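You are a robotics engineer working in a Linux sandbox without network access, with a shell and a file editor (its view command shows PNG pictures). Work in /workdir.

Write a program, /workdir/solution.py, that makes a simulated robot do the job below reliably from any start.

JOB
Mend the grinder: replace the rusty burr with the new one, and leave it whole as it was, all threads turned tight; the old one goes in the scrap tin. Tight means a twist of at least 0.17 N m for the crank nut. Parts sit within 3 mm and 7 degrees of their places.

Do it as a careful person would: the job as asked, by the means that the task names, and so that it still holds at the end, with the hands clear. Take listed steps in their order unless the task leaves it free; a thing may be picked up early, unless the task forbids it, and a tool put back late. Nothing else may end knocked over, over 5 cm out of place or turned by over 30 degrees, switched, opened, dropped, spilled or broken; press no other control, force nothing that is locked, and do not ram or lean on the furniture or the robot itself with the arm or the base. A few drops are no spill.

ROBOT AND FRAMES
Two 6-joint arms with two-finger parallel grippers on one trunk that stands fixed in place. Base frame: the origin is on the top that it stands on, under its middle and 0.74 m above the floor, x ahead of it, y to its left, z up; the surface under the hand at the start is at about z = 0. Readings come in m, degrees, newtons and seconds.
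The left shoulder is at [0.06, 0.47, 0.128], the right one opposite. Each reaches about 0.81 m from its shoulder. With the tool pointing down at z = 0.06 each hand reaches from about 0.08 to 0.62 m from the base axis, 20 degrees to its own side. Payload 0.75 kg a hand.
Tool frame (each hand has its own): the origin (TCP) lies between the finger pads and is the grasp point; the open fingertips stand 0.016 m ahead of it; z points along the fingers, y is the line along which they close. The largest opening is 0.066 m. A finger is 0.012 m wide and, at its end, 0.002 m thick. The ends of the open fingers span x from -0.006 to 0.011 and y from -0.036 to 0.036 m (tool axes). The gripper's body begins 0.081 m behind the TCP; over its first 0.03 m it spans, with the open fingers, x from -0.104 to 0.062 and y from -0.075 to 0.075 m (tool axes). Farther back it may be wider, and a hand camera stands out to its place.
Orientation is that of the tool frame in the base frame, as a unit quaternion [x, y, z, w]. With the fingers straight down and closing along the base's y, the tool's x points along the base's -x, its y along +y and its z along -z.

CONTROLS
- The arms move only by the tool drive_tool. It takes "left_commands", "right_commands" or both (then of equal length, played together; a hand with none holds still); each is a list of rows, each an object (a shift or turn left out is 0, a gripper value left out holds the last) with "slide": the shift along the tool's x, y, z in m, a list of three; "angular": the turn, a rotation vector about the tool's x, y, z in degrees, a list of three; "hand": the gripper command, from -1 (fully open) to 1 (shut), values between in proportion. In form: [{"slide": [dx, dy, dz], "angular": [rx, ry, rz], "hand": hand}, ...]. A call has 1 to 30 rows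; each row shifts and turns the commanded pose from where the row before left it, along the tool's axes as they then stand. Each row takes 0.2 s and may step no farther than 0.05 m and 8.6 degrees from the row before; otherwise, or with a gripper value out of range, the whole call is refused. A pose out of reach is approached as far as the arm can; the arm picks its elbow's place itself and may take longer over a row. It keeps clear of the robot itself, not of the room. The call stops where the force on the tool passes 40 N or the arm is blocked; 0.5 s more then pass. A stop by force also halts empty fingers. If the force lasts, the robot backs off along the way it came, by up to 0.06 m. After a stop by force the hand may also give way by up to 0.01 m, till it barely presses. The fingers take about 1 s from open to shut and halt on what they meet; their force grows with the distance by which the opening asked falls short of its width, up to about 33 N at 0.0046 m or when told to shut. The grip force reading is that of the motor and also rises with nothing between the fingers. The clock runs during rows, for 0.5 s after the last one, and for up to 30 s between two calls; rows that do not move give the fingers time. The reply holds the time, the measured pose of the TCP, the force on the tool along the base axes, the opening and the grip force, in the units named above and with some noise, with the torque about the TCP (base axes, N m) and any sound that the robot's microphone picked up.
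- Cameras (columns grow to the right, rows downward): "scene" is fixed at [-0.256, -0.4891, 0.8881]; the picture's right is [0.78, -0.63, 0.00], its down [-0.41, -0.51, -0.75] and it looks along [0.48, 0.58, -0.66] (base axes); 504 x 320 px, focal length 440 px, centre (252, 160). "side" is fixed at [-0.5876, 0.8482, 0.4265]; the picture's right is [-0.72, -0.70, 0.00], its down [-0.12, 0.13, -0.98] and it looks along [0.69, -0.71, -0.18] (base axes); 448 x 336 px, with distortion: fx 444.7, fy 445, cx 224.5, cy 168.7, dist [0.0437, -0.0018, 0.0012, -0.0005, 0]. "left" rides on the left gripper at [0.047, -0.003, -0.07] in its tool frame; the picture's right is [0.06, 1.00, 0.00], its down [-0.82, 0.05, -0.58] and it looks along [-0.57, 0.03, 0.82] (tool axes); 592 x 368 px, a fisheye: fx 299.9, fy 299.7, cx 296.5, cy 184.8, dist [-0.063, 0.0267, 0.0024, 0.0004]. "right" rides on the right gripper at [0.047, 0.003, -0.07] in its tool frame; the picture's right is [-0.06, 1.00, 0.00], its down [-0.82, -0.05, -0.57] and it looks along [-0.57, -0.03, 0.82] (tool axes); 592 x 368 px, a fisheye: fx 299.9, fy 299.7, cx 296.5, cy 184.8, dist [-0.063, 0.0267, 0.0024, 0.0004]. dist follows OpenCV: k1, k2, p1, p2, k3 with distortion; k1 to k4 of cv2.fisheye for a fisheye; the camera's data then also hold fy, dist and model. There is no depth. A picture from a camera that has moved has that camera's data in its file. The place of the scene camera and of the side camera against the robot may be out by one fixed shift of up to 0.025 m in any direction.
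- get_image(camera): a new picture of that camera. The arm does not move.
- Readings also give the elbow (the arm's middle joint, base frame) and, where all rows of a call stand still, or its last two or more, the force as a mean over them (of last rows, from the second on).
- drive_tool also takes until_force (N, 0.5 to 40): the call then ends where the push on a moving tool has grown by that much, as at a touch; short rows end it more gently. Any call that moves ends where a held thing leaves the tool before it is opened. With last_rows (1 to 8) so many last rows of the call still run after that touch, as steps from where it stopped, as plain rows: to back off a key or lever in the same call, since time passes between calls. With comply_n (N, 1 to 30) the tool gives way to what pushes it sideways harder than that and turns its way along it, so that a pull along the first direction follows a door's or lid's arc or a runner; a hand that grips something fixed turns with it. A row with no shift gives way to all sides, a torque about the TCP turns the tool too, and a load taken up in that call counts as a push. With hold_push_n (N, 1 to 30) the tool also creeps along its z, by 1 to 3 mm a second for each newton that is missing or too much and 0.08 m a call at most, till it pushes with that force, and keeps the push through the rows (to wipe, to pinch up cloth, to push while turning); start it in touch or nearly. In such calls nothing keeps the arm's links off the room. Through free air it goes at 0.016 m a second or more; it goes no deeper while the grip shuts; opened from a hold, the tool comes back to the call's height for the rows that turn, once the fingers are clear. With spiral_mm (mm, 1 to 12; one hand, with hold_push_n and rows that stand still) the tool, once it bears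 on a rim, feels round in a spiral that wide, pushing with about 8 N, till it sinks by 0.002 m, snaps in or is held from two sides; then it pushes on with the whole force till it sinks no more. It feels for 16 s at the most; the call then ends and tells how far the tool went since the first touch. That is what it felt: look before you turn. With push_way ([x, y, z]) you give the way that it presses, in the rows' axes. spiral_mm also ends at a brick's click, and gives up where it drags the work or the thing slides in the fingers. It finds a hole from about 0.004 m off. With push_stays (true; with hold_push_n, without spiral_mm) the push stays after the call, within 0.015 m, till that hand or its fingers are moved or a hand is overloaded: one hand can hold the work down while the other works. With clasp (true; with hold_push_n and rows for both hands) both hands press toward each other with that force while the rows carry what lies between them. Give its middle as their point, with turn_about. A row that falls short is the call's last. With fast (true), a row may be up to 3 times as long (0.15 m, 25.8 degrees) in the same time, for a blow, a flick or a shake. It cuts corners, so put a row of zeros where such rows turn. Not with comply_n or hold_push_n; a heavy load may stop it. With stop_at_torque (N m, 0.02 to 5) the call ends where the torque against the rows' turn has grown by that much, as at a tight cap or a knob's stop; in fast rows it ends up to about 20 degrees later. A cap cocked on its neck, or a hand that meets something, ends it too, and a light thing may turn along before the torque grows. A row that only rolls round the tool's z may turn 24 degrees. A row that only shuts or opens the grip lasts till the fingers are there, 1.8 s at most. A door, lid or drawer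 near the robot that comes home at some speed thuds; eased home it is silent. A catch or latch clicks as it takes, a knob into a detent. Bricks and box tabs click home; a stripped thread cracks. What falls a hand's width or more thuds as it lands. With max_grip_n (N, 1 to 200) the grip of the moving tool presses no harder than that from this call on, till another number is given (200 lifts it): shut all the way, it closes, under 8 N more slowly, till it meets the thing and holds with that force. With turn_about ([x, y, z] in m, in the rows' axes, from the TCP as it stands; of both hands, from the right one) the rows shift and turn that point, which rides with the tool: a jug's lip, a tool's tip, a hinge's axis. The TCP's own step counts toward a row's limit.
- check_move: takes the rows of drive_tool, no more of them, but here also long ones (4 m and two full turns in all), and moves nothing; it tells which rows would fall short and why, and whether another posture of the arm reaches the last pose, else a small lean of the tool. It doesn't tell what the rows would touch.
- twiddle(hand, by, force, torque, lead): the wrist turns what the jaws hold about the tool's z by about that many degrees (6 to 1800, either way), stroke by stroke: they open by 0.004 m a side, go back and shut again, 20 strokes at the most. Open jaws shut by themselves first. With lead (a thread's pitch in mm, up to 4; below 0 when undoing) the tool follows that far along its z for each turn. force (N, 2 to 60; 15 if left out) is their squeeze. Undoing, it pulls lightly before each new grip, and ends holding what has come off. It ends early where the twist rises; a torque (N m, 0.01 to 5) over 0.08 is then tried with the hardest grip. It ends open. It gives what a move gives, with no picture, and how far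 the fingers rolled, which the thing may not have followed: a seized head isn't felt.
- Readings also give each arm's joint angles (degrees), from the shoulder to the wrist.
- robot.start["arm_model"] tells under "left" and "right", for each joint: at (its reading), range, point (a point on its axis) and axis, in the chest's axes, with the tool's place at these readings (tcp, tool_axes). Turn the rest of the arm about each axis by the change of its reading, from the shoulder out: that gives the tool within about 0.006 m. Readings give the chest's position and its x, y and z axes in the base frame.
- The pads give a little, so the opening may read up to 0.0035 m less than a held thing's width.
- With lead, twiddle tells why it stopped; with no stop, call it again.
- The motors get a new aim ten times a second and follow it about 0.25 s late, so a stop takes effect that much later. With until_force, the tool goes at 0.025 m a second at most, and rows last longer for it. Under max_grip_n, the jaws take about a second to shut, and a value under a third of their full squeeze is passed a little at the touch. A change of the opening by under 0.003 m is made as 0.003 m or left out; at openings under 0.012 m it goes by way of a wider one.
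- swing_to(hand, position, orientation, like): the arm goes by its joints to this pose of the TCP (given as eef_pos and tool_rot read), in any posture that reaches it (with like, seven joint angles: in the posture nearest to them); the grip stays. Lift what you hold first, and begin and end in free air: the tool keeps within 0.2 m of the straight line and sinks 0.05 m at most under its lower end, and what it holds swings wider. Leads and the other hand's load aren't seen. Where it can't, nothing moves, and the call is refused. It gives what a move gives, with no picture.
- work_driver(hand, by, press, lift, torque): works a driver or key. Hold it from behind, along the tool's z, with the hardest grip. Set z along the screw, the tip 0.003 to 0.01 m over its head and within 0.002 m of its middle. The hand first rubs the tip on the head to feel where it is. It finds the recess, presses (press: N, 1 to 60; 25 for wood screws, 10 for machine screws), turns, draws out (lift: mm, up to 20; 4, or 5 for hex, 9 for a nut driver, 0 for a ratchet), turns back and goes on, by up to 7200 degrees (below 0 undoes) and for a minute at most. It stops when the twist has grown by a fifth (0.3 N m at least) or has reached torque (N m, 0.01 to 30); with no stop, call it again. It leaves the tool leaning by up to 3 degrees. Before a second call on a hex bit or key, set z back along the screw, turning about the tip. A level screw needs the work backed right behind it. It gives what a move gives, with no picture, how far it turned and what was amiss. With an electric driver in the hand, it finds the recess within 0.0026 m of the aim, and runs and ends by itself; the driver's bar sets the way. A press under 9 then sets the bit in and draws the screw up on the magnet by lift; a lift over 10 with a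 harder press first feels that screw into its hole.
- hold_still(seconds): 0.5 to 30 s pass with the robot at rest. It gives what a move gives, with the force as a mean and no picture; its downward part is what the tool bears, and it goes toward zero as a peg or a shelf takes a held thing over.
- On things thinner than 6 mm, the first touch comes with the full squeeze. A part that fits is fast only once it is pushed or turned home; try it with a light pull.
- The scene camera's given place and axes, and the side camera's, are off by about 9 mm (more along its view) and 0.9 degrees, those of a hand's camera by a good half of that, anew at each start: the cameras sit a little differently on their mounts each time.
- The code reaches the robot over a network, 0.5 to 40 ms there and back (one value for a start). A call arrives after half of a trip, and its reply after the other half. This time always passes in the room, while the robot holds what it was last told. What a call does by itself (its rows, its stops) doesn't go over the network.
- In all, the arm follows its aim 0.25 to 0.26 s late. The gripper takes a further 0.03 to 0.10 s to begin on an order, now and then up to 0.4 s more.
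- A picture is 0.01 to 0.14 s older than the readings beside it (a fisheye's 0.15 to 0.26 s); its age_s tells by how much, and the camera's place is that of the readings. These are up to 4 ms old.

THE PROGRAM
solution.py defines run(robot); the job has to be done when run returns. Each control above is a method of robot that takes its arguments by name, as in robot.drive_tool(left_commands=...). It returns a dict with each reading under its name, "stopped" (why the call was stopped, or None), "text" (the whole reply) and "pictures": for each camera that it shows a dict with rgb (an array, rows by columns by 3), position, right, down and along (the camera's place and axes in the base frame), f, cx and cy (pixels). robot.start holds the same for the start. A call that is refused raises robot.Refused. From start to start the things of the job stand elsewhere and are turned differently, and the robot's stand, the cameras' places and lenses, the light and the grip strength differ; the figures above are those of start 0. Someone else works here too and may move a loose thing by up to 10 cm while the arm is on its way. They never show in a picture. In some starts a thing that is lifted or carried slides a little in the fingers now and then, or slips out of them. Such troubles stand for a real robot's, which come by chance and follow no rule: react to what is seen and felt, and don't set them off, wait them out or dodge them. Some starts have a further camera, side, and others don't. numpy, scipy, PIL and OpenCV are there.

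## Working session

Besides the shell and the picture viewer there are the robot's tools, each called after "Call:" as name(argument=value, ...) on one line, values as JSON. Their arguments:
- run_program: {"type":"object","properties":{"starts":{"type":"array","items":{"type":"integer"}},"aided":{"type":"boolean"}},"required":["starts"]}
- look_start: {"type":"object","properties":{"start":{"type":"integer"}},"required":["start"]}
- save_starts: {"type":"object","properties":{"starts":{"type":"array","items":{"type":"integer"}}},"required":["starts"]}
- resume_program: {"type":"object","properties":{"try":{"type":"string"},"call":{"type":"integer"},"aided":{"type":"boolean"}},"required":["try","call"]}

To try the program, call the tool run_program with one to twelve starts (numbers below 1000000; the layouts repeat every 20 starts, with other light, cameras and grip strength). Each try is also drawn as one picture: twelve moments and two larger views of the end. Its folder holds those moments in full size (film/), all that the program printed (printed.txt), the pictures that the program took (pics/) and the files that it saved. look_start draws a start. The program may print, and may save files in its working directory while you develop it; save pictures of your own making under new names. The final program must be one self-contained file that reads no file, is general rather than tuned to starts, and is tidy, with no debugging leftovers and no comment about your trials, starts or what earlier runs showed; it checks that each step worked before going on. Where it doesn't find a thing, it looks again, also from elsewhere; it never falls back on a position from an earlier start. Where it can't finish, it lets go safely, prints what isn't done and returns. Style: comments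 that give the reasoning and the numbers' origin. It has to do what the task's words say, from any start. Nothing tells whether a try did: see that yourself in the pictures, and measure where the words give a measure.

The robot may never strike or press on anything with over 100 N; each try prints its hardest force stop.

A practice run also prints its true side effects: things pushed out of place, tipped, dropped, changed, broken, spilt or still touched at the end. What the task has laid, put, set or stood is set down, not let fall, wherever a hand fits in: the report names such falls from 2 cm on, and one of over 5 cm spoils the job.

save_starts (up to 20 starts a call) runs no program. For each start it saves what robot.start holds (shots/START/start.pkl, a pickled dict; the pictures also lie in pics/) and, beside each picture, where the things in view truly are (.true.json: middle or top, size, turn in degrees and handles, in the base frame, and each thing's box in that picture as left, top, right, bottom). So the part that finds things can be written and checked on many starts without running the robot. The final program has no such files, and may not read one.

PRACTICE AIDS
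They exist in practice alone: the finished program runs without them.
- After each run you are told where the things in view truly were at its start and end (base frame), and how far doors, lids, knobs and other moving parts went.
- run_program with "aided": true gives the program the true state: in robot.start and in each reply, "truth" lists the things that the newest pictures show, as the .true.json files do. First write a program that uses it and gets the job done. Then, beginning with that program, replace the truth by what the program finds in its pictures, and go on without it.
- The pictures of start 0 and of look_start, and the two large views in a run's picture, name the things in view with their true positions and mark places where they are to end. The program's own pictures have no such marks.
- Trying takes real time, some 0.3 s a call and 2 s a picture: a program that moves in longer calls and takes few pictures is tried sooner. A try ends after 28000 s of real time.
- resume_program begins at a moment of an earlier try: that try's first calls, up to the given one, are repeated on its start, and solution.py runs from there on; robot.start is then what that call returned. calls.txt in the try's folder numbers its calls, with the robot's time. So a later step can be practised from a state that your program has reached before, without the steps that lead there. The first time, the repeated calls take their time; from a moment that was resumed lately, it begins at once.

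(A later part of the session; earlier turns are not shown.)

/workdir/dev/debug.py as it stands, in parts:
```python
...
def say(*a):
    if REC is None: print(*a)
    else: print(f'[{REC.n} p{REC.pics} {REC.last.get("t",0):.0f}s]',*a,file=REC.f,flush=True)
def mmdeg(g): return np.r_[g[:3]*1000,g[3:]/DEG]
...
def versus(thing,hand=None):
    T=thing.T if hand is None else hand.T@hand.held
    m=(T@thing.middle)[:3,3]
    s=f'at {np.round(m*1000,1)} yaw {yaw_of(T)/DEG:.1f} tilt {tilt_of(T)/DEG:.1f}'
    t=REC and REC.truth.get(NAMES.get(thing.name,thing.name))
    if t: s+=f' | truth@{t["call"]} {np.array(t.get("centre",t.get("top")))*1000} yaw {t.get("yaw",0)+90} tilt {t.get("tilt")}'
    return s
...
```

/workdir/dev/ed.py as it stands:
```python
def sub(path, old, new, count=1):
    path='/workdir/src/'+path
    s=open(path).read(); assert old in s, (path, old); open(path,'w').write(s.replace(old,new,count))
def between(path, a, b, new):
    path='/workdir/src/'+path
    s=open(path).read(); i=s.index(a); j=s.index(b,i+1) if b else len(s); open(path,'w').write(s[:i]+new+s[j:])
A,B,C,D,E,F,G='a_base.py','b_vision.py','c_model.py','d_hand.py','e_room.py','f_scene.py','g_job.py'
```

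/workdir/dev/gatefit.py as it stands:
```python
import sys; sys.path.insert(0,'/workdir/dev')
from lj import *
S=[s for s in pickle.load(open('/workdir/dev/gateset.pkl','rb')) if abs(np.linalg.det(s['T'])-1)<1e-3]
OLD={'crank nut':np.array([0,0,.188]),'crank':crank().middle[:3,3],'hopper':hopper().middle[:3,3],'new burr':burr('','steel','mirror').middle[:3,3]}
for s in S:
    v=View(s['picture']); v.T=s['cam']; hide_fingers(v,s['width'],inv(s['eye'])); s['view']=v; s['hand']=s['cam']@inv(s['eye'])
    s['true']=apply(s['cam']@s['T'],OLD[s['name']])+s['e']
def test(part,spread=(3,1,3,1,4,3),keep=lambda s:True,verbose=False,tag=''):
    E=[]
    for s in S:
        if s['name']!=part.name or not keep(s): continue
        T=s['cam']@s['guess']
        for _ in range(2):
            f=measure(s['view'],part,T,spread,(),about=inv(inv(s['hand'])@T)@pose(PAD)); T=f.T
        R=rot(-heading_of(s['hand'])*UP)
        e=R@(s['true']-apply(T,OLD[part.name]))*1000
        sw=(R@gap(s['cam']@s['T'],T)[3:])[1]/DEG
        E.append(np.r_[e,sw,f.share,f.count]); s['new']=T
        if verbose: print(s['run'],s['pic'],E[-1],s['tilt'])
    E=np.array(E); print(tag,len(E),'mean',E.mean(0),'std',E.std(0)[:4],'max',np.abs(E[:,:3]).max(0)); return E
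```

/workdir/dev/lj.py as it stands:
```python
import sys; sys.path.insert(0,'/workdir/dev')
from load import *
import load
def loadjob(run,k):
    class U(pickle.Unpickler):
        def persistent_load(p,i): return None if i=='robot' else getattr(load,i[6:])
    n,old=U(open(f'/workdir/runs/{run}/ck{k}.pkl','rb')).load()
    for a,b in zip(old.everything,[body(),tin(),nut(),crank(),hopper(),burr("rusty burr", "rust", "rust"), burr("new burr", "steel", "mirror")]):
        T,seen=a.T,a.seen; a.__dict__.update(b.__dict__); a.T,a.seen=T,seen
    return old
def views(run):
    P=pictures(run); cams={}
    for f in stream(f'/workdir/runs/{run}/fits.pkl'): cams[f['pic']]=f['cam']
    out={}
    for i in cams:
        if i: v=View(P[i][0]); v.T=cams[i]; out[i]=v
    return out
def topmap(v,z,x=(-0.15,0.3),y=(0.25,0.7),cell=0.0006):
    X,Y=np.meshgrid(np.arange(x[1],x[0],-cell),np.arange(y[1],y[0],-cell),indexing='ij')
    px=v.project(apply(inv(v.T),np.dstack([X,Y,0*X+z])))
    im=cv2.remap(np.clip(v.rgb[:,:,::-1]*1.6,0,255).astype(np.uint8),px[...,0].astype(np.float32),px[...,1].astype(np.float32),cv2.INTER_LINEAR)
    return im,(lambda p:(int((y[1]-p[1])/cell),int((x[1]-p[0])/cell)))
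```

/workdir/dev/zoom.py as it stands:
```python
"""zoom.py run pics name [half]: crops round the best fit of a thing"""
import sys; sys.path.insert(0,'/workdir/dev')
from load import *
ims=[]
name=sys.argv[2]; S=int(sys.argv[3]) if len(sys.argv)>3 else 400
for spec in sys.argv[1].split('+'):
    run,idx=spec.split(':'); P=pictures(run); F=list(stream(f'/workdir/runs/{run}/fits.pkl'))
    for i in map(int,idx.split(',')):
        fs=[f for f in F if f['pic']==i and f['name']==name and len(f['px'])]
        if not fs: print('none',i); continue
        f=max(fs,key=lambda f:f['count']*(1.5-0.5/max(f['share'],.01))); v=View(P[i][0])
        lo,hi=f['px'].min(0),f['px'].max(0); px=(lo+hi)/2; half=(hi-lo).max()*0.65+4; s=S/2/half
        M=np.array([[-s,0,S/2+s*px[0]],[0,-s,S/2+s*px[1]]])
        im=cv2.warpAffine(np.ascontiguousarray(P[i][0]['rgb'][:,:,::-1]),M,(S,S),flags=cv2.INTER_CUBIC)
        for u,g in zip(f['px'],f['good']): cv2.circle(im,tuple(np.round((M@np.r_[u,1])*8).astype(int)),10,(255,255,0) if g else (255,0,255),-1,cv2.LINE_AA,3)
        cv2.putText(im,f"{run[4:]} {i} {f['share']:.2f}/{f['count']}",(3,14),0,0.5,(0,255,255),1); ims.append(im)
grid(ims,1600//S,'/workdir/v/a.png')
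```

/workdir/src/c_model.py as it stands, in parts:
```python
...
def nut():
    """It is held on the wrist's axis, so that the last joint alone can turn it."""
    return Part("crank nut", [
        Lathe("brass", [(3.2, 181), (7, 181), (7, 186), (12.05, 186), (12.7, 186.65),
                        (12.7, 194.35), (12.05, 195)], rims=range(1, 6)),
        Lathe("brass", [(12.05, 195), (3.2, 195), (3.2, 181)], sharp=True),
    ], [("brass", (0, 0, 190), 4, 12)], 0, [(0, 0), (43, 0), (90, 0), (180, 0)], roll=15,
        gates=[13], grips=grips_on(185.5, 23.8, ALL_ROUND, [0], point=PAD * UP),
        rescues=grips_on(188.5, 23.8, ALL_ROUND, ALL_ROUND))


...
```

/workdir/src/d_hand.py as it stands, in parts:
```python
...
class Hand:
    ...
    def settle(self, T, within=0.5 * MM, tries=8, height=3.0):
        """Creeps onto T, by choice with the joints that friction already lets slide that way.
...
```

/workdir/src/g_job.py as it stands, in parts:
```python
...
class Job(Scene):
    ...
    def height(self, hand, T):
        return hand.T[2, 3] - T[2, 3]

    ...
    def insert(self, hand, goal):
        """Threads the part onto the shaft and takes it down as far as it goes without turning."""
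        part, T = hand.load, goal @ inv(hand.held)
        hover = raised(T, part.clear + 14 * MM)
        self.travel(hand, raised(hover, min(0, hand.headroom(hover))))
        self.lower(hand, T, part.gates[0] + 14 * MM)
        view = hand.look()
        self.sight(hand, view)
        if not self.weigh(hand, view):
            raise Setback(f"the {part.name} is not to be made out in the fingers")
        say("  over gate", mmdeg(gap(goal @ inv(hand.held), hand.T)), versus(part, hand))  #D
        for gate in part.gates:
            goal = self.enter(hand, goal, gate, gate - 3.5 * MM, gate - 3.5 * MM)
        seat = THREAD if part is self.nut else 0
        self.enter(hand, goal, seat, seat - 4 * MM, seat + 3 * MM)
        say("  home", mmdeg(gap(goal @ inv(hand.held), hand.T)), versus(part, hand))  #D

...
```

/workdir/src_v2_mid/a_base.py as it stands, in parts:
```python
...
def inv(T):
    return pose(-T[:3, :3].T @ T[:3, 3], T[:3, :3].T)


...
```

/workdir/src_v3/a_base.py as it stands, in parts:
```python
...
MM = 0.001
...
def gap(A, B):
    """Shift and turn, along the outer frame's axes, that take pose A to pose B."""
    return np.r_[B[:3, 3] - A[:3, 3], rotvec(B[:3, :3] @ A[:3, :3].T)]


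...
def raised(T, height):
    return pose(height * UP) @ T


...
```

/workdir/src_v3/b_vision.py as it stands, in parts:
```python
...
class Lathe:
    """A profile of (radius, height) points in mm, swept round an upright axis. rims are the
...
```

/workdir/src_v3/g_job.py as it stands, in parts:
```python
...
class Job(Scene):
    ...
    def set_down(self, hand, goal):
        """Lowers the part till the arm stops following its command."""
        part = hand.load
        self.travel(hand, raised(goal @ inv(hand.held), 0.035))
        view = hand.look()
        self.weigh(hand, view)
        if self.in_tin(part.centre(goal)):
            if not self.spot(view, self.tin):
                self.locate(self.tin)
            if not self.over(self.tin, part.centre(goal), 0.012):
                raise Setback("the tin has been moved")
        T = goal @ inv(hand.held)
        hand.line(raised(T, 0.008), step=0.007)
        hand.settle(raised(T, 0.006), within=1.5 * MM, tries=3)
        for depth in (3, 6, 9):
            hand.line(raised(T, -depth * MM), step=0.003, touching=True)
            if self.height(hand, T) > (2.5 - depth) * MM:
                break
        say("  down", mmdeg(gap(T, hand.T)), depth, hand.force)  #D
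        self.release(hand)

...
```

```bash
cd /workdir; cat dev/idtest.py dev/spottest.py; cat > /tmp/t.py <<'E'
import sys; sys.path.insert(0,'/workdir/dev')
from gatefit import *
test(nut(),tag='now',spread=(3,1,3,1,1.5,3))
side2=Lathe("brass", [(3.2, 181), (7, 181), (7, 186), (12.05, 186), (12.7, 186.65),(12.7, 194.35), (12.05, 195),(3.6,195)], rims=range(1, 7))
p=nut(); p.solids=[side2,Lathe("brass", [(3.6, 195), (3.2, 195), (3.2, 181)], rims=[1,2],sharp=True)]
test(p,tag='no crease')
E
python3 /tmp/t.py; grep -h "note crank nut\|mounted crank nut" runs/030*/out.txt -B1 | cut -c1-150 | head -70
```

```text
import sys,time; sys.path.insert(0,'/workdir/dev')
from drops import *
from multiprocessing import Pool
cv2.setNumThreads(1)
def make(n): return {'crank nut':nut,'crank':crank,'hopper':hopper,'rusty burr':lambda:burr("rusty burr", "rust", "rust"),'new burr':lambda:burr("new burr", "steel", "mirror")}[n]()
def one(d):
    t0=time.time(); v=view_of(d); th=make(d['part']); c=np.array(d['t']['centre']); B=body(); B.T=d['body']
    res=[]
    for b in th.blobs:
      for k,p in enumerate(places_of(v,b,b.centre[2]-th.foot)):
        if np.linalg.norm((p-c)[:2])<(0.075 if th.name=='crank' else 0.04):
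            res.append((identify(v,th,guesses(v,th,b,p,0),[(B,B.T)]),k))
    if not res: return crop(d,v,text='NOBLOB'),f"{d['run']} {d['part']} {d['tag']} t{d['t']['tilt']} NOBLOB"
    f,k=max(res,key=lambda r:evidence(r[0]))
    e=outline(v,th.solids,inv(v.T)@f.T,[(s,inv(v.T)@B.T) for s in B.solids],4) if f.count else None
    tilt=tilt_of(f.T)/DEG; err=(th.centre(f.T)-c)*1000
    ok=abs(tilt-d['t']['tilt'])<12 and np.linalg.norm(err)<14
    return crop(d,v,marks(v,e) if e else [],text=f'{tilt:.0f} {f.share:.2f}/{f.count}'+('' if ok else ' BAD')),f"{d['run']} {d['part']} {d['tag']} t{d['t']['tilt']} -> {tilt:.0f} err {err.round()} share {f.share:.2f} n {f.count} blob {k} {time.time()-t0:.1f}s {'' if ok else 'BAD'}"
if __name__=='__main__':
    tags=[int(x) for x in sys.argv[1].split(',')]
    D=[d for d in samples(*([sys.argv[3]] if len(sys.argv)>3 else [])) if d['tag'] in tags and (len(sys.argv)<3 or sys.argv[2] in d['part']) and d['t']['call']>0]
    D=[d for d in D if not (d['part']=='new burr' and d['run'] in ('023_start13','023_start3','023_start7'))]
    D.sort(key=lambda d:d['part'])
    R=Pool(2).map(one,D,1)
    for _,s in R: print(s)
    grid([r[0] for r in R][:48],8,'/workdir/v/a.png')
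"""false and true sightings of each loose thing in all pictures of some runs"""
import sys,time; sys.path.insert(0,'/workdir/dev')
from load import *
from multiprocessing import Pool
cv2.setNumThreads(1)
say=lambda *a:None
import load; load.say=say
def loadjob(run,k):
    class U(pickle.Unpickler):
        def persistent_load(p,i): return None if i=='robot' else getattr(load,i[6:])
    n,old=U(open(f'/workdir/runs/{run}/ck{k}.pkl','rb')).load()
    for a,b in zip(old.everything,[body(),tin(),nut(),crank(),hopper(),burr("rusty burr", "rust", "rust"), burr("new burr", "steel", "mirror")]):
        T,seen=a.T,a.seen; a.__dict__.update(b.__dict__); a.T,a.seen=T,seen
    return old
def one(run):
    job=loadjob(run,1); P=pictures(run); cams={}
    for f in stream(f'/workdir/runs/{run}/fits.pkl'): cams[f['pic']]=f['cam']
    out=[]
    for i in sorted(cams)[:int(sys.argv[3])]:
        if i==0: continue
        v=View(P[i][0]); v.T=cams[i]; h=job.hands[P[i][1]=='right']; hide_fingers(v,P[i][2][P[i][1]+'_gripper_width'],inv(h.eye))
        for th in [t for t in job.everything if t.name in sys.argv[2].split(',')]:
            keep=th.T; th.T=None; f=job.sighting(v,th); th.T=keep
            t=[t for t in P[i][3] if t['name']==NAMES.get(th.name,th.name)]
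            c=np.array(t[0].get('centre',t[0].get('top'))) if t else None
            if f.count:
                ok=c is not None and np.linalg.norm((th.centre(f.T)-c)[:2])<0.03
                out.append(f"{run} {i} {th.name} {'ok ' if ok else 'FALSE'} {th.centre(f.T)} tilt {tilt_of(f.T)/DEG:.0f} yaw {yaw_of(f.T)/DEG:.0f}/{t[0]['yaw']+90 if t else 0} {f.share:.2f}/{f.count} d {np.linalg.norm(v.T[:3,3]-th.centre(f.T)):.2f} ev {evidence(f):.0f}")
            elif c is not None and c[2]<0.06 and v.shows(v.project(apply(inv(v.T),c))[None],15)[0]: out.append(f"{run} {i} {th.name} missed d {np.linalg.norm(v.T[:3,3]-c):.2f}")
    return out
if __name__=='__main__':
    for o in Pool(2).map(one,[r.split('/')[-1] for r in sorted(glob.glob('/workdir/runs/'+sys.argv[1]))],1): print('\n'.join(o))
now 31 mean [ 0.45  0.38  0.11 -1.02  0.98 72.74] std [0.56 0.59 0.35 1.8 ] max [1.55 1.48 0.92]
no crease 31 mean [ 0.19  0.37  0.58 -1.63  0.98 63.94] std [0.55 0.6  0.31 1.84] max [1.24 1.52 1.25]
[130 p16 233s]     blob [0.23 0.24 0.01] 0.8 65 0
[130 p16 233s]   note crank nut at [230.8 239.3   4.5] yaw 51.6 tilt 0.0 | truth@130 [229. 237.   7.] yaw 126.0 tilt 0
--
[543 p71 762s]     known crank nut 0.83 69
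[543 p71 762s]   note crank nut at [230.4 238.9   4.3] yaw 51.6 tilt 0.0 | truth@543 [229. 237.   7.] yaw 126.0 tilt 0
--
[547 p72 768s]     known crank nut 0.97 59
[547 p72 768s]   note crank nut at [230.7 239.2   5.8] yaw 51.6 tilt 0.0 | truth@547 [229. 237.   7.] yaw 126.0 tilt 0
--
[550 p73 771s]     blob [0.23 0.24 0.01] 0.71 70 0
[550 p73 771s]   note crank nut at [230.4 238.8   4.8] yaw 51.6 tilt 0.0 | truth@550 [229. 237.   7.] yaw 126.0 tilt 0
--
[638 p76 940s]   calibrate left [-0.44  0.03  0.09  0.28  0.34 -0.4 ] 0.78 219
[638 p76 940s]   mounted crank nut [-0.23 -0.07  0.41 -0.17  0.98  0.  ] 0.84 at [197.5  52.7 188.4] yaw -143.4 tilt 0.8 | truth@638 [195.  50. 189.] 
--
[645 p79 946s]   calibrate left [ 0.23  0.29  0.67 -0.31  0.03 -0.12] 0.78 184
[645 p79 946s]   mounted crank nut [-0.82 -0.08 -0.08 -1.74 -0.63  0.  ] 0.85 at [197.   52.8 187.9] yaw -143.4 tilt 1.4 | truth@645 [195.  50. 189.] 
--
[144 p18 262s]     known crank nut 0.88 73
[144 p18 262s]   note crank nut at [ 131.5 -199.4    6.8] yaw 45.5 tilt 0.0 | truth@144 [ 127. -199.    7.] yaw 118.0 tilt 0
--
[441 p55 641s]     blob [ 0.13 -0.2   0.01] 0.8 68 0
[441 p55 641s]   note crank nut at [ 130.3 -198.7    5. ] yaw 45.5 tilt 0.0 | truth@441 [ 127. -199.    7.] yaw 118.0 tilt 0
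--
[445 p56 647s]     known crank nut 0.97 67
[445 p56 647s]   note crank nut at [ 130.9 -199.7    7. ] yaw 45.5 tilt 0.0 | truth@445 [ 127. -199.    7.] yaw 118.0 tilt 0
[448 p57 650s]     known crank nut 0.81 75
[448 p57 650s]   note crank nut at [ 130.5 -199.3    5.8] yaw 45.5 tilt 0.0 | truth@448 [ 127. -199.    7.] yaw 118.0 tilt 0
--
[540 p60 829s]   calibrate right [-0.02  0.18 -0.29 -0.13  0.26 -0.05] 0.72 237
[540 p60 829s]   mounted crank nut [ 0.08 -0.1   0.47 -0.27  1.45  0.  ] 0.88 at [249.  -48.9 188.5] yaw -154.6 tilt 1.1 | truth@540 [245. -50. 189.] 
--
[553 p65 846s]   calibrate right [-0.11  0.08  0.04  0.01  0.06  0.07] 0.72 241
[553 p65 846s]   mounted crank nut [-0.03  0.04  0.64 -0.85  0.67  0.  ] 0.85 at [248.9 -48.7 188.6] yaw -154.6 tilt 0.8 | truth@553 [245. -50. 189.] 
--
[124 p16 239s]     blob [0.35 0.26 0.01] 0.83 71 0
[124 p16 239s]   note crank nut at [352.  258.9   4.6] yaw -6.0 tilt 0.0 | truth@124 [357. 258.   7.] yaw 61.0 tilt 0
--
[496 p59 686s]     known crank nut 0.92 77
[496 p59 686s]   note crank nut at [352.9 258.2   6. ] yaw -6.0 tilt 0.0 | truth@496 [357. 258.   7.] yaw 61.0 tilt 0
--
[500 p60 691s]     known crank nut 0.99 67
[500 p60 691s]   note crank nut at [352.9 258.    5.7] yaw -6.0 tilt 0.0 | truth@500 [357. 258.   7.] yaw 61.0 tilt 0
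[503 p61 694s]     known crank nut 0.83 78
[503 p61 694s]   note crank nut at [353.2 257.9   5.6] yaw -6.0 tilt 0.0 | truth@503 [357. 258.   7.] yaw 61.0 tilt 0
--
[594 p64 865s]   calibrate left [ 0.18 -0.34 -0.13  0.09  0.1  -0.45] 0.86 264
[594 p64 865s]   mounted crank nut [-0.35 -0.19  0.46  2.07 -2.94  0.  ] 0.89 at [291.7  50.9 188.4] yaw -162.2 tilt 2.5 | truth@594 [295.  50. 189.] 
--
[600 p67 869s]   calibrate left [-0.07  0.1   0.04  0.04  0.14 -0.09] 0.78 244
[600 p67 869s]   mounted crank nut [-0.57  0.06  0.47 -0.21 -1.31  0.  ] 0.85 at [291.7  51.  188.5] yaw -162.2 tilt 0.9 | truth@600 [295.  50. 189.] 
--
[125 p16 252s]     blob [ 0.39 -0.2   0.01] 0.74 57 0
[125 p16 252s]   note crank nut at [ 389.9 -199.9    6.5] yaw -50.6 tilt 0.0 | truth@125 [ 393. -195.    7.] yaw 24.0 tilt 0
--
[418 p53 620s]     known crank nut 0.85 72
[418 p53 620s]   note crank nut at [ 389.9 -200.8    6.4] yaw -50.6 tilt 0.0 | truth@418 [ 393. -195.    7.] yaw 24.0 tilt 0
--
[422 p54 626s]     known crank nut 0.92 66
[422 p54 626s]   note crank nut at [ 389.7 -200.5    6.8] yaw -50.6 tilt 0.0 | truth@422 [ 393. -195.    7.] yaw 24.0 tilt 0
--
[425 p55 628s]     blob [ 0.39 -0.2   0.01] 0.65 65 0
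[425 p55 628s]   note crank nut at [ 390.2 -200.7    5.3] yaw -50.6 tilt 0.0 | truth@425 [ 393. -195.    7.] yaw 24.0 tilt 0
--
[541 p58 840s]   calibrate right [ 0.26  0.81  0.88 -0.18  0.03  0.18] 0.7 228
[541 p58 840s]   mounted crank nut [ 0.18 -0.21  0.3   0.13  0.37  0.  ] 0.83 at [293.5  -3.  188.3] yaw -158.7 tilt 0.3 | truth@541 [295.   0. 189.] 
--
[554 p63 857s]   calibrate right [ 0.07 -0.1   0.   -0.11  0.01 -0.23] 0.68 229
[554 p63 857s]   mounted crank nut [ 0.27 -0.41  0.78 -0.71  1.51  0.  ] 0.81 at [293.7  -3.3 188.8] yaw -158.7 tilt 1.2 | truth@554 [295.   0. 189.] 
--
```

```bash
cd /workdir; cat dev/drops.py | head -50; python3 dev/idtest.py 0,1,2,3 "crank nut" 2>&1 | tail -60 > /tmp/id_old.txt
cat > /tmp/e.py <<'E'
import sys; sys.path.insert(0,'/workdir/dev')
from ed import *
sub(C,'''(12.7, 194.35), (12.05, 195)], rims=range(1, 6)),
        Lathe("brass", [(12.05, 195), (3.2, 195), (3.2, 181)], sharp=True),''','''(12.7, 194.35), (12.05, 195), (3.6, 195)], rims=range(1, 7)),
        Lathe("brass", [(3.6, 195), (3.2, 195), (3.2, 181)], rims=[1, 2], sharp=True),''')
E
python3 /tmp/e.py;  python3 dev/idtest.py 0,1,2,3 "crank nut" 2>&1 | tail -60 > /tmp/id_new.txt; paste -d'\n' /tmp/id_old.txt /tmp/id_new.txt | cut -c1-120
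```

```text
import sys; sys.path.insert(0,'/workdir/dev')
from load import *
TN = {'crank': 'grinder crank', 'hopper': 'grinder hopper'}
def samples(pattern='/workdir/runs/023_*/data.pkl'):
    for f in sorted(glob.glob(pattern)):
        for d in stream(f):
            d['run']=f.split('/')[-2]; d['t']=d['truth'][TN.get(d['part'],d['part'])]
            if d['t']['centre'][2]<0.06: yield d
def view_of(d):
    v=View(d['pic']); v.T=d['cam']; hide_fingers(v,d['width'],inv(d['eye'])); return v
def crop(d,v,sets=(),size=240,text=''):
    c=apply(inv(v.T),np.array(d['t']['centre'])); px=v.project(c); half=max(d['t']['size'])*0.8/np.linalg.norm(c)*300+8
    s=size/2/half; M=np.array([[-s,0,size/2+s*px[0]],[0,-s,size/2+s*px[1]]])
    im=cv2.warpAffine(np.clip(v.rgb[:,:,::-1],0,255).astype(np.uint8),M,(size,size),flags=cv2.INTER_CUBIC)
    for uv,col in sets:
        for u in uv: cv2.circle(im,tuple(np.round((M@np.r_[u,1])*8).astype(int)),8,col,-1,cv2.LINE_AA,3)
    cv2.putText(im,f"{d['run'][9:]}.{d['tag']} t{d['t']['tilt']} "+text,(3,14),0,0.45,(0,255,255),1)
    return im
if __name__=='__main__':
    ims=[crop(d,view_of(d)) for d in samples() if d['tag']==int(sys.argv[1])]
    grid(ims,8,'/workdir/v/a.png')
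023_start10 crank nut 0 t90 -> 90 err [-7.  2. -1.] share 0.92 n 23 blob 0 0.5s 
023_start10 crank nut 0 t90 -> 90 err [-7.  2. -1.] share 0.79 n 22 blob 0 0.5s 
023_start10 crank nut 1 t90 -> 90 err [-7.  0. -1.] share 0.91 n 29 blob 0 0.5s 
023_start10 crank nut 1 t90 -> 90 err [-7.  0. -1.] share 0.87 n 27 blob 0 0.5s 
023_start10 crank nut 2 t90 -> 90 err [-6.  2. -1.] share 0.94 n 29 blob 0 0.4s 
023_start10 crank nut 2 t90 -> 90 err [-6.  2. -0.] share 0.97 n 30 blob 0 0.5s 
023_start10 crank nut 3 t90 -> 90 err [-6.  2.  0.] share 0.80 n 44 blob 0 0.5s 
023_start10 crank nut 3 t90 -> 90 err [-6.  2.  0.] share 0.81 n 44 blob 0 0.5s 
023_start11 crank nut 0 t42 -> 46 err [-15.   3.  -2.] share 0.82 n 31 blob 0 0.4s BAD
023_start11 crank nut 0 t42 -> 43 err [-15.   3.  -2.] share 0.78 n 25 blob 0 0.4s BAD
023_start11 crank nut 1 t42 -> 172 err [-8.  5. -9.] share 0.83 n 35 blob 0 0.4s BAD
023_start11 crank nut 1 t42 -> 180 err [-9.  5. -8.] share 0.80 n 40 blob 0 0.4s BAD
023_start11 crank nut 2 t42 -> 43 err [-12.   4.  -5.] share 0.72 n 53 blob 0 0.4s 
023_start11 crank nut 2 t42 -> 43 err [-12.   4.  -5.] share 0.70 n 47 blob 0 0.5s 
023_start11 crank nut 3 t42 -> 43 err [-14.   6.  -1.] share 0.67 n 52 blob 0 0.5s BAD
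023_start11 crank nut 3 t42 -> 43 err [-11.   3.  -5.] share 0.80 n 56 blob 0 0.5s 
023_start13 crank nut 0 t167 -> 180 err [ 5.  2. -3.] share 1.00 n 32 blob 0 0.4s BAD
023_start13 crank nut 0 t167 -> 180 err [ 5.  2. -3.] share 1.00 n 35 blob 0 0.4s BAD
023_start13 crank nut 1 t167 -> 180 err [ 4.  1. -3.] share 0.97 n 35 blob 0 0.4s BAD
023_start13 crank nut 1 t167 -> 180 err [ 4.  1. -3.] share 0.97 n 37 blob 0 0.4s BAD
023_start13 crank nut 2 t167 -> 180 err [ 5.  1. -5.] share 0.90 n 54 blob 0 0.5s BAD
023_start13 crank nut 2 t167 -> 180 err [ 5.  1. -5.] share 0.87 n 55 blob 0 0.5s BAD
023_start13 crank nut 3 t167 -> 180 err [ 5.  2. -4.] share 0.96 n 51 blob 0 0.4s BAD
023_start13 crank nut 3 t167 -> 180 err [ 5.  2. -4.] share 0.98 n 54 blob 0 0.4s BAD
023_start14 crank nut 0 t180 -> 180 err [-2.  0. -0.] share 0.97 n 33 blob 0 0.5s 
023_start14 crank nut 0 t180 -> 180 err [-2.  0. -0.] share 1.00 n 36 blob 0 0.4s 
023_start14 crank nut 1 t180 -> 180 err [-3.  1.  0.] share 0.95 n 42 blob 0 0.5s 
023_start14 crank nut 1 t180 -> 180 err [-3.  1.  1.] share 0.94 n 45 blob 0 0.5s 
023_start14 crank nut 2 t180 -> 180 err [-0.  0. -1.] share 1.00 n 50 blob 0 0.4s 
023_start14 crank nut 2 t180 -> 180 err [-0.  0. -0.] share 1.00 n 49 blob 0 0.5s 
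023_start14 crank nut 3 t180 -> 0 err [-2. -1. -3.] share 0.90 n 57 blob 0 0.4s BAD
023_start14 crank nut 3 t180 -> 180 err [-1.  1.  0.] share 1.00 n 55 blob 0 0.5s 
023_start15 crank nut 0 t0 -> 0 err [ 2.  6. -0.] share 0.86 n 31 blob 0 0.4s 
023_start15 crank nut 0 t0 -> 0 err [ 1.  5. -1.] share 0.94 n 34 blob 0 0.4s 
023_start15 crank nut 1 t0 -> 0 err [-0.  5. -1.] share 0.85 n 41 blob 0 0.4s 
023_start15 crank nut 1 t0 -> 0 err [-0.  5. -2.] share 0.89 n 42 blob 0 0.4s 
023_start15 crank nut 2 t0 -> 0 err [ 1.  6. -1.] share 0.83 n 50 blob 0 0.5s 
023_start15 crank nut 2 t0 -> 0 err [ 1.  6. -3.] share 0.87 n 46 blob 0 0.4s 
023_start15 crank nut 3 t0 -> 0 err [-0.  7. -1.] share 0.92 n 77 blob 0 0.5s 
023_start15 crank nut 3 t0 -> 0 err [-0.  6. -2.] share 0.94 n 65 blob 0 0.5s 
023_start17 crank nut 0 t180 -> 180 err [ 0.  0. -0.] share 0.97 n 36 blob 0 0.4s 
023_start17 crank nut 0 t180 -> 180 err [0. 0. 0.] share 1.00 n 39 blob 0 0.4s 
023_start17 crank nut 1 t180 -> 180 err [-1. -1. -0.] share 1.00 n 51 blob 0 0.5s 
023_start17 crank nut 1 t180 -> 180 err [-1. -0.  0.] share 1.00 n 50 blob 0 0.4s 
023_start17 crank nut 2 t180 -> 180 err [-1.  0.  0.] share 0.96 n 48 blob 0 0.5s 
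023_start17 crank nut 2 t180 -> 180 err [-1.  0.  1.] share 0.96 n 52 blob 0 0.4s 
023_start17 crank nut 3 t180 -> 180 err [-1. -1.  0.] share 0.98 n 65 blob 0 0.5s 
023_start17 crank nut 3 t180 -> 180 err [-1. -1.  1.] share 1.00 n 70 blob 0 0.5s 
023_start2 crank nut 0 t90 -> 90 err [-4. -0.  0.] share 0.70 n 23 blob 0 0.4s 
023_start2 crank nut 0 t90 -> 90 err [-4. -0.  0.] share 0.65 n 20 blob 0 0.4s 
023_start2 crank nut 1 t90 -> 88 err [-6. -3. -1.] share 0.88 n 28 blob 0 0.4s 
023_start2 crank nut 1 t90 -> 90 err [-6. -3. -0.] share 0.88 n 29 blob 0 0.4s 
023_start2 crank nut 2 t90 -> 43 err [-5.  2. -3.] share 0.68 n 28 blob 0 0.4s BAD
023_start2 crank nut 2 t90 -> 90 err [-4. -1. -0.] share 0.84 n 31 blob 0 0.4s 
023_start4 crank nut 0 t94 -> 90 err [-0.  9.  2.] share 1.00 n 27 blob 0 0.4s 
023_start4 crank nut 0 t94 -> 90 err [-1.  9.  3.] share 1.00 n 22 blob 0 0.4s 
023_start4 crank nut 1 t94 -> 90 err [1. 8. 1.] share 0.76 n 32 blob 0 0.4s 
023_start4 crank nut 1 t94 -> 94 err [2. 8. 0.] share 0.89 n 32 blob 0 0.4s 
023_start4 crank nut 2 t94 -> 95 err [-2. 11.  6.] share 0.74 n 53 blob 0 0.8s 
023_start4 crank nut 2 t94 -> 43 err [ 3. 12.  0.] share 0.56 n 35 blob 0 0.7s BAD
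023_start4 crank nut 3 t94 -> 95 err [-1. 10.  4.] share 0.70 n 49 blob 0 0.7s 
023_start4 crank nut 3 t94 -> 100 err [3. 6. 0.] share 0.63 n 36 blob 1 0.7s 
023_start5 crank nut 0 t180 -> 43 err [-5.  6.  2.] share 0.82 n 32 blob 0 0.4s BAD
023_start5 crank nut 0 t180 -> 180 err [-3.  1. -1.] share 0.88 n 30 blob 0 0.4s 
023_start5 crank nut 1 t180 -> 90 err [-8.  4.  3.] share 0.94 n 47 blob 0 0.4s BAD
023_start5 crank nut 1 t180 -> 180 err [-6.  0. -1.] share 1.00 n 47 blob 0 0.5s 
023_start5 crank nut 2 t180 -> 180 err [-4.  3. -1.] share 1.00 n 59 blob 0 0.5s 
023_start5 crank nut 2 t180 -> 180 err [-4.  3. -1.] share 1.00 n 64 blob 0 0.5s 
023_start5 crank nut 3 t180 -> 180 err [-5.  2.  1.] share 0.98 n 65 blob 0 0.5s 
023_start5 crank nut 3 t180 -> 180 err [-5.  3.  1.] share 0.99 n 69 blob 0 0.5s 
023_start7 crank nut 0 t122 -> 43 err [10.  2. -5.] share 0.89 n 17 blob 0 0.4s BAD
023_start7 crank nut 0 t122 -> 0 err [ 9.  2. -7.] share 1.00 n 16 blob 0 0.4s BAD
023_start7 crank nut 1 t122 -> 43 err [ 9.  1. -4.] share 0.88 n 22 blob 0 0.4s BAD
023_start7 crank nut 1 t122 -> 43 err [ 6.  2. -5.] share 1.00 n 17 blob 0 0.4s BAD
023_start7 crank nut 2 t122 -> 43 err [ 8. -0. -4.] share 0.82 n 31 blob 0 0.7s BAD
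023_start7 crank nut 2 t122 -> 43 err [ 9.  0. -5.] share 0.86 n 32 blob 0 0.7s BAD
023_start7 crank nut 3 t122 -> 16 err [ 7.  3. -8.] share 0.76 n 35 blob 1 0.7s BAD
023_start7 crank nut 3 t122 -> 43 err [10.  4. -7.] share 0.79 n 33 blob 4 0.8s BAD
023_start9 crank nut 0 t90 -> 90 err [ 3.  3. -1.] share 0.88 n 30 blob 0 0.4s 
023_start9 crank nut 0 t90 -> 90 err [ 3.  4. -1.] share 0.88 n 29 blob 0 0.4s 
023_start9 crank nut 1 t90 -> 97 err [ 4.  2. -2.] share 0.91 n 31 blob 0 0.4s 
023_start9 crank nut 1 t90 -> 98 err [ 4.  2. -2.] share 0.88 n 28 blob 0 0.5s 
023_start9 crank nut 2 t90 -> 90 err [ 3.  2. -1.] share 0.94 n 68 blob 0 0.5s 
023_start9 crank nut 2 t90 -> 90 err [ 3.  2. -1.] share 0.95 n 59 blob 0 0.5s 
023_start9 crank nut 3 t90 -> 90 err [ 3.  2. -1.] share 0.95 n 57 blob 0 0.4s 
023_start9 crank nut 3 t90 -> 90 err [2. 2. 0.] share 0.98 n 49 blob 0 0.4s 
```

```bash
cd /workdir; cat > /tmp/e.py <<'E'
import sys; sys.path.insert(0,'/workdir/dev')
from ed import *
sub(G,'''        say("  over gate", mmdeg(gap(goal @ inv(hand.held), hand.T)), versus(part, hand))  #D
''','''        T = goal @ inv(hand.held)
        say("  over gate", mmdeg(gap(T, hand.T)), versus(part, hand))  #D
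        hand.settle(raised(T, self.height(hand, T)), within=1.2 * MM, tries=3)
''')
E
python3 /tmp/e.py; awk '/===== seat the new/,/===== put the crank/' runs/030_start26/out.txt | grep -v creep | cut -c1-190
```

```text
[259 p36 409s] ===== seat the new burr
[259 p36 409s] checkpoint 5 call 259
[263 p37 422s]     known new burr 0.84 124
[263 p37 422s]   note new burr at [169.6 363.4   7. ] yaw 91.0 tilt 0.0 | truth@263 [165. 362.  11.] yaw -88.0 tilt 0
[263 p37 422s] plan new burr seat left 3.33 turn -135 lean 15 table 0
[266 p38 431s] parking new burr [0.25 0.34 0.01] -64 1.23 1.23
[270 p39 436s]     known new burr 0.81 131
[270 p39 436s]   note new burr at [168.9 365.1   4. ] yaw 91.6 tilt 0.0 | truth@270 [165. 362.  11.] yaw -88.0 tilt 0
[272 p39 438s] SETBACK the left arm fell short
[275 p39 441s] plan new burr seat left 3.73 turn -150 lean 15 table 0
[278 p40 447s] parking new burr [0.25 0.34 0.01] -94 1.22 1.25
[282 p41 454s]     known new burr 0.9 149
[282 p41 454s]   note new burr at [167.7 366.1   7.5] yaw 91.1 tilt 0.0 | truth@282 [165. 362.  11.] yaw -88.0 tilt 0
[285 p42 457s]     known new burr 0.75 158
[285 p42 457s]     blob [0.17 0.37 0.01] 0.77 163 3
[285 p42 457s]     blob [0.36 0.29 0.01] 0.65 11 180
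[285 p42 457s]     blob [0.35 0.26 0.01] 0.65 11 7
[285 p42 457s]     blob [0.09 0.4  0.01] 0.53 32 90
[285 p42 457s]     blob [0.32 0.28 0.01] 0.62 15 180
[285 p42 457s]     blob [0.13 0.39 0.01] 0.43 42 90
[285 p42 457s]   note new burr at [167.4 365.3   7.6] yaw 91.0 tilt 0.0 | truth@285 [165. 362.  11.] yaw -88.0 tilt 0
[288 p42 466s]   at grip [-0.31  0.11 -0.12  0.05 -0.03 -0.22]
[292 p43 470s]   weigh new burr [ 1.06  0.07 -1.55 -1.84  2.63 -2.82] 0.79 193
[295 p44 475s]   weigh new burr [-0.04 -0.01 -0.04 -0.29 -0.72 -0.22] 0.82 199
[307 p44 485s]   down [-0.41 -1.24 -2.85  0.08 -0.69 -0.04] [-6.1  2.7 29.3]
[313 p45 493s]     known new burr 0.84 144
[313 p45 493s]   note new burr at [251.5 337.7   4.4] yaw 52.9 tilt 0.0 | truth@313 [247. 336.  11.] yaw 233.0 tilt 0
[313 p45 493s] plan new burr seat left 0.55 turn -90 lean 12 seat 0
[317 p46 497s]     known new burr 0.78 120
[317 p46 497s]     blob [0.25 0.34 0.01] 0.86 134 4
[317 p46 497s]     blob [0.35 0.08 0.01] 0.52 21 98
[317 p46 497s]     blob [0.36 0.05 0.01] 0.45 26 78
[317 p46 497s]   note new burr at [249.3 339.    8.3] yaw 30.5 tilt 0.0 | truth@317 [247. 336.  11.] yaw 233.0 tilt 0
[317 p46 497s] SETBACK the new burr does not lie as it did
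[323 p47 506s]     known new burr 0.75 130
[323 p47 506s]     blob [0.25 0.34 0.01] 0.77 131 0
[323 p47 506s]     blob [0.35 0.07 0.01] 0.57 24 78
[323 p47 506s]     blob [0.37 0.31 0.01] 0.45 58 90
[323 p47 506s]   note new burr at [251.4 337.6   4.5] yaw 52.7 tilt 0.0 | truth@323 [247. 336.  11.] yaw 233.0 tilt 0
[323 p47 506s] plan new burr seat left 1.01 turn -75 lean 12 seat 0
[327 p48 513s]     known new burr 0.73 111
[327 p48 513s]     blob [0.25 0.34 0.01] 0.72 112 0
[327 p48 513s]     blob [0.37 0.31 0.01] 0.59 43 89
[327 p48 513s]   note new burr at [251.  338.1   5.7] yaw 52.3 tilt 0.0 | truth@327 [247. 336.  11.] yaw 233.0 tilt 0
[330 p49 518s]     known new burr 0.71 178
[330 p49 518s]     blob [0.25 0.34 0.01] 0.71 180 1
[330 p49 518s]     blob [0.36 0.31 0.01] 0.47 51 92
[330 p49 518s]     blob [0.21 0.35 0.01] 0.51 43 90
[330 p49 518s]     blob [0.24 0.37 0.01] 0.37 49 86
[330 p49 518s] SETBACK the new burr is not where it was
[336 p50 529s]     known new burr 0.75 131
[336 p50 529s]     blob [0.67 0.39 0.01] 0.74 14 0
[336 p50 529s]     blob [0.25 0.34 0.01] 0.77 135 0
[336 p50 529s]     blob [0.37 0.31 0.01] 0.48 42 93
[336 p50 529s]     blob [0.36 0.17 0.01] 0.54 15 90
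[336 p50 529s]   note new burr at [251.3 338.1   5.3] yaw 51.6 tilt 0.0 | truth@336 [247. 336.  11.] yaw 233.0 tilt 0
[336 p50 529s] plan new burr seat left 1.44 turn -105 lean 12 seat 0
[340 p51 537s]     known new burr 0.84 130
[340 p51 537s]   note new burr at [250.2 338.9   6.6] yaw 66.4 tilt 0.0 | truth@340 [247. 336.  11.] yaw 233.0 tilt 0
[343 p52 540s]     known new burr 0.73 181
[343 p52 540s]     blob [0.25 0.34 0.01] 0.72 179 1
[343 p52 540s]     blob [0.36 0.06 0.01] 0.5 34 83
[343 p52 540s]   note new burr at [250.3 337.9   7.4] yaw 51.6 tilt 0.0 | truth@343 [247. 336.  11.] yaw 233.0 tilt 0
[346 p52 546s]   at grip [ 0.44 -0.14  0.82 -0.18  0.12 -0.32]
[350 p53 551s]   weigh new burr [ 0.57 -0.28 -1.33 -1.82  1.55  0.11] 0.76 215
[356 p54 567s]   calibrate left [-0.15  0.34 -0.36  0.03 -0.45 -0.27] 0.87 149
[356 p54 567s]   weigh new burr [ 0.05  0.04 -0.21  0.92  0.49  0.42] 0.77 200
[356 p54 567s]   over gate [ 0.98 -0.26 24.36  0.87  0.61 -0.68] at [198.8  52.6 132.4] yaw -0.6 tilt 1.1 | truth@356 [196.  50. 132.] yaw 180.0 tilt 2
[379 p54 584s]   home [-0.21 -1.05  0.41 -2.08 -0.74 -0.07] at [198.   50.8 108.4] yaw -0.0 tilt 2.2 | truth@379 [196.  49. 108.] yaw 180.0 tilt 0
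[385 p55 591s]   calibrate left [ 1.23  0.24  0.43  0.08  0.13 -0.02] 0.97 234
[385 p55 591s]   mounted new burr [ 0.56 -0.44  0.17 -0.06  0.58  0.75] 0.79 at [198.7  52.2 108.2] yaw 0.8 tilt 0.6 | truth@385 [196.  49. 108.] yaw 180.0 tilt 0
[385 p55 591s] ===== put the hopper back
[385 p55 591s] checkpoint 6 call 385
[388 p56 598s]     known hopper 0.86 201
[388 p56 598s]   note hopper at [312.7 480.6  25.8] yaw 91.5 tilt 0.0 | truth@388 [310. 477.  31.] yaw 92.0 tilt 0
[388 p56 598s] plan hopper seat left 0.15 turn -90 lean 12 seat 0
[392 p57 606s]     known hopper 0.89 233
[392 p57 606s]   note hopper at [312.2 479.5  27. ] yaw 92.0 tilt 0.0 | truth@392 [310. 477.  31.] yaw 92.0 tilt 0
[395 p58 608s]     known hopper 0.17 60
[395 p58 608s]     blob [0.39 0.48 0.04] 0.79 262 1
[395 p58 608s]   note hopper at [382.8 477.8  26.6] yaw 40.7 tilt 0.0 | truth@395 [380. 475.  31.] yaw 93.0 tilt 0
[395 p58 608s] SETBACK the hopper does not lie as it did
[401 p59 616s]     known hopper 0.92 213
[401 p59 616s]   note hopper at [383.2 478.1  25.6] yaw 92.7 tilt 0.0 | truth@401 [380. 475.  31.] yaw 93.0 tilt 0
[401 p59 616s] plan hopper seat left 1.35 turn -90 lean 12 seat 0
[405 p60 620s]     known hopper 0.88 235
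[405 p60 620s]   note hopper at [382.9 477.9  26.6] yaw 92.7 tilt 0.0 | truth@405 [380. 475.  31.] yaw 93.0 tilt 0
[408 p61 623s]     known hopper 0.84 238
[408 p61 623s]   note hopper at [382.3 477.7  26.7] yaw 92.8 tilt 0.0 | truth@408 [380. 475.  31.] yaw 93.0 tilt 0
[412 p61 627s]   at grip [-0.26 -0.6  -0.76 -0.24  0.26  0.12]
[417 p62 632s]   weigh hopper [-0.18 -0.01 -0.23  0.43  0.13  0.23] 0.82 214
[424 p63 650s]   weigh hopper [-0.05  0.01 -0.14  0.08  0.29 -0.05] 0.73 195
[424 p63 650s]   over gate [-0.35 -1.6  66.07  0.69  0.32 -0.16] at [197.5  51.4 204.1] yaw -0.1 tilt 0.8 | truth@424 [195.  49. 204.] yaw 0.0 tilt 1
[458 p63 677s]   home [-1.15 -0.35  0.97 -1.18 -1.58  0.06] at [197.6  51.8 139. ] yaw 0.1 tilt 2.0 | truth@458 [196.  50. 139.] yaw 0.0 tilt 2
[464 p64 684s]   calibrate left [-0.78 -0.03  0.03  0.02  0.32 -0.16] 0.98 108
[464 p64 684s]   mounted hopper [ 0.21 -1.47 -0.4  -0.9   0.37  0.09] 0.9 at [198.4  51.7 137.6] yaw 0.1 tilt 1.0 | truth@464 [195.  50. 138.] yaw 0.0 tilt 0
[464 p64 684s] ===== put the crank back
```

```bash
cd /workdir; python3 dev/zoom.py 030_start26:45,46,47,48,49,50,51,52 "new burr" 400
```

```text
(no output)
```

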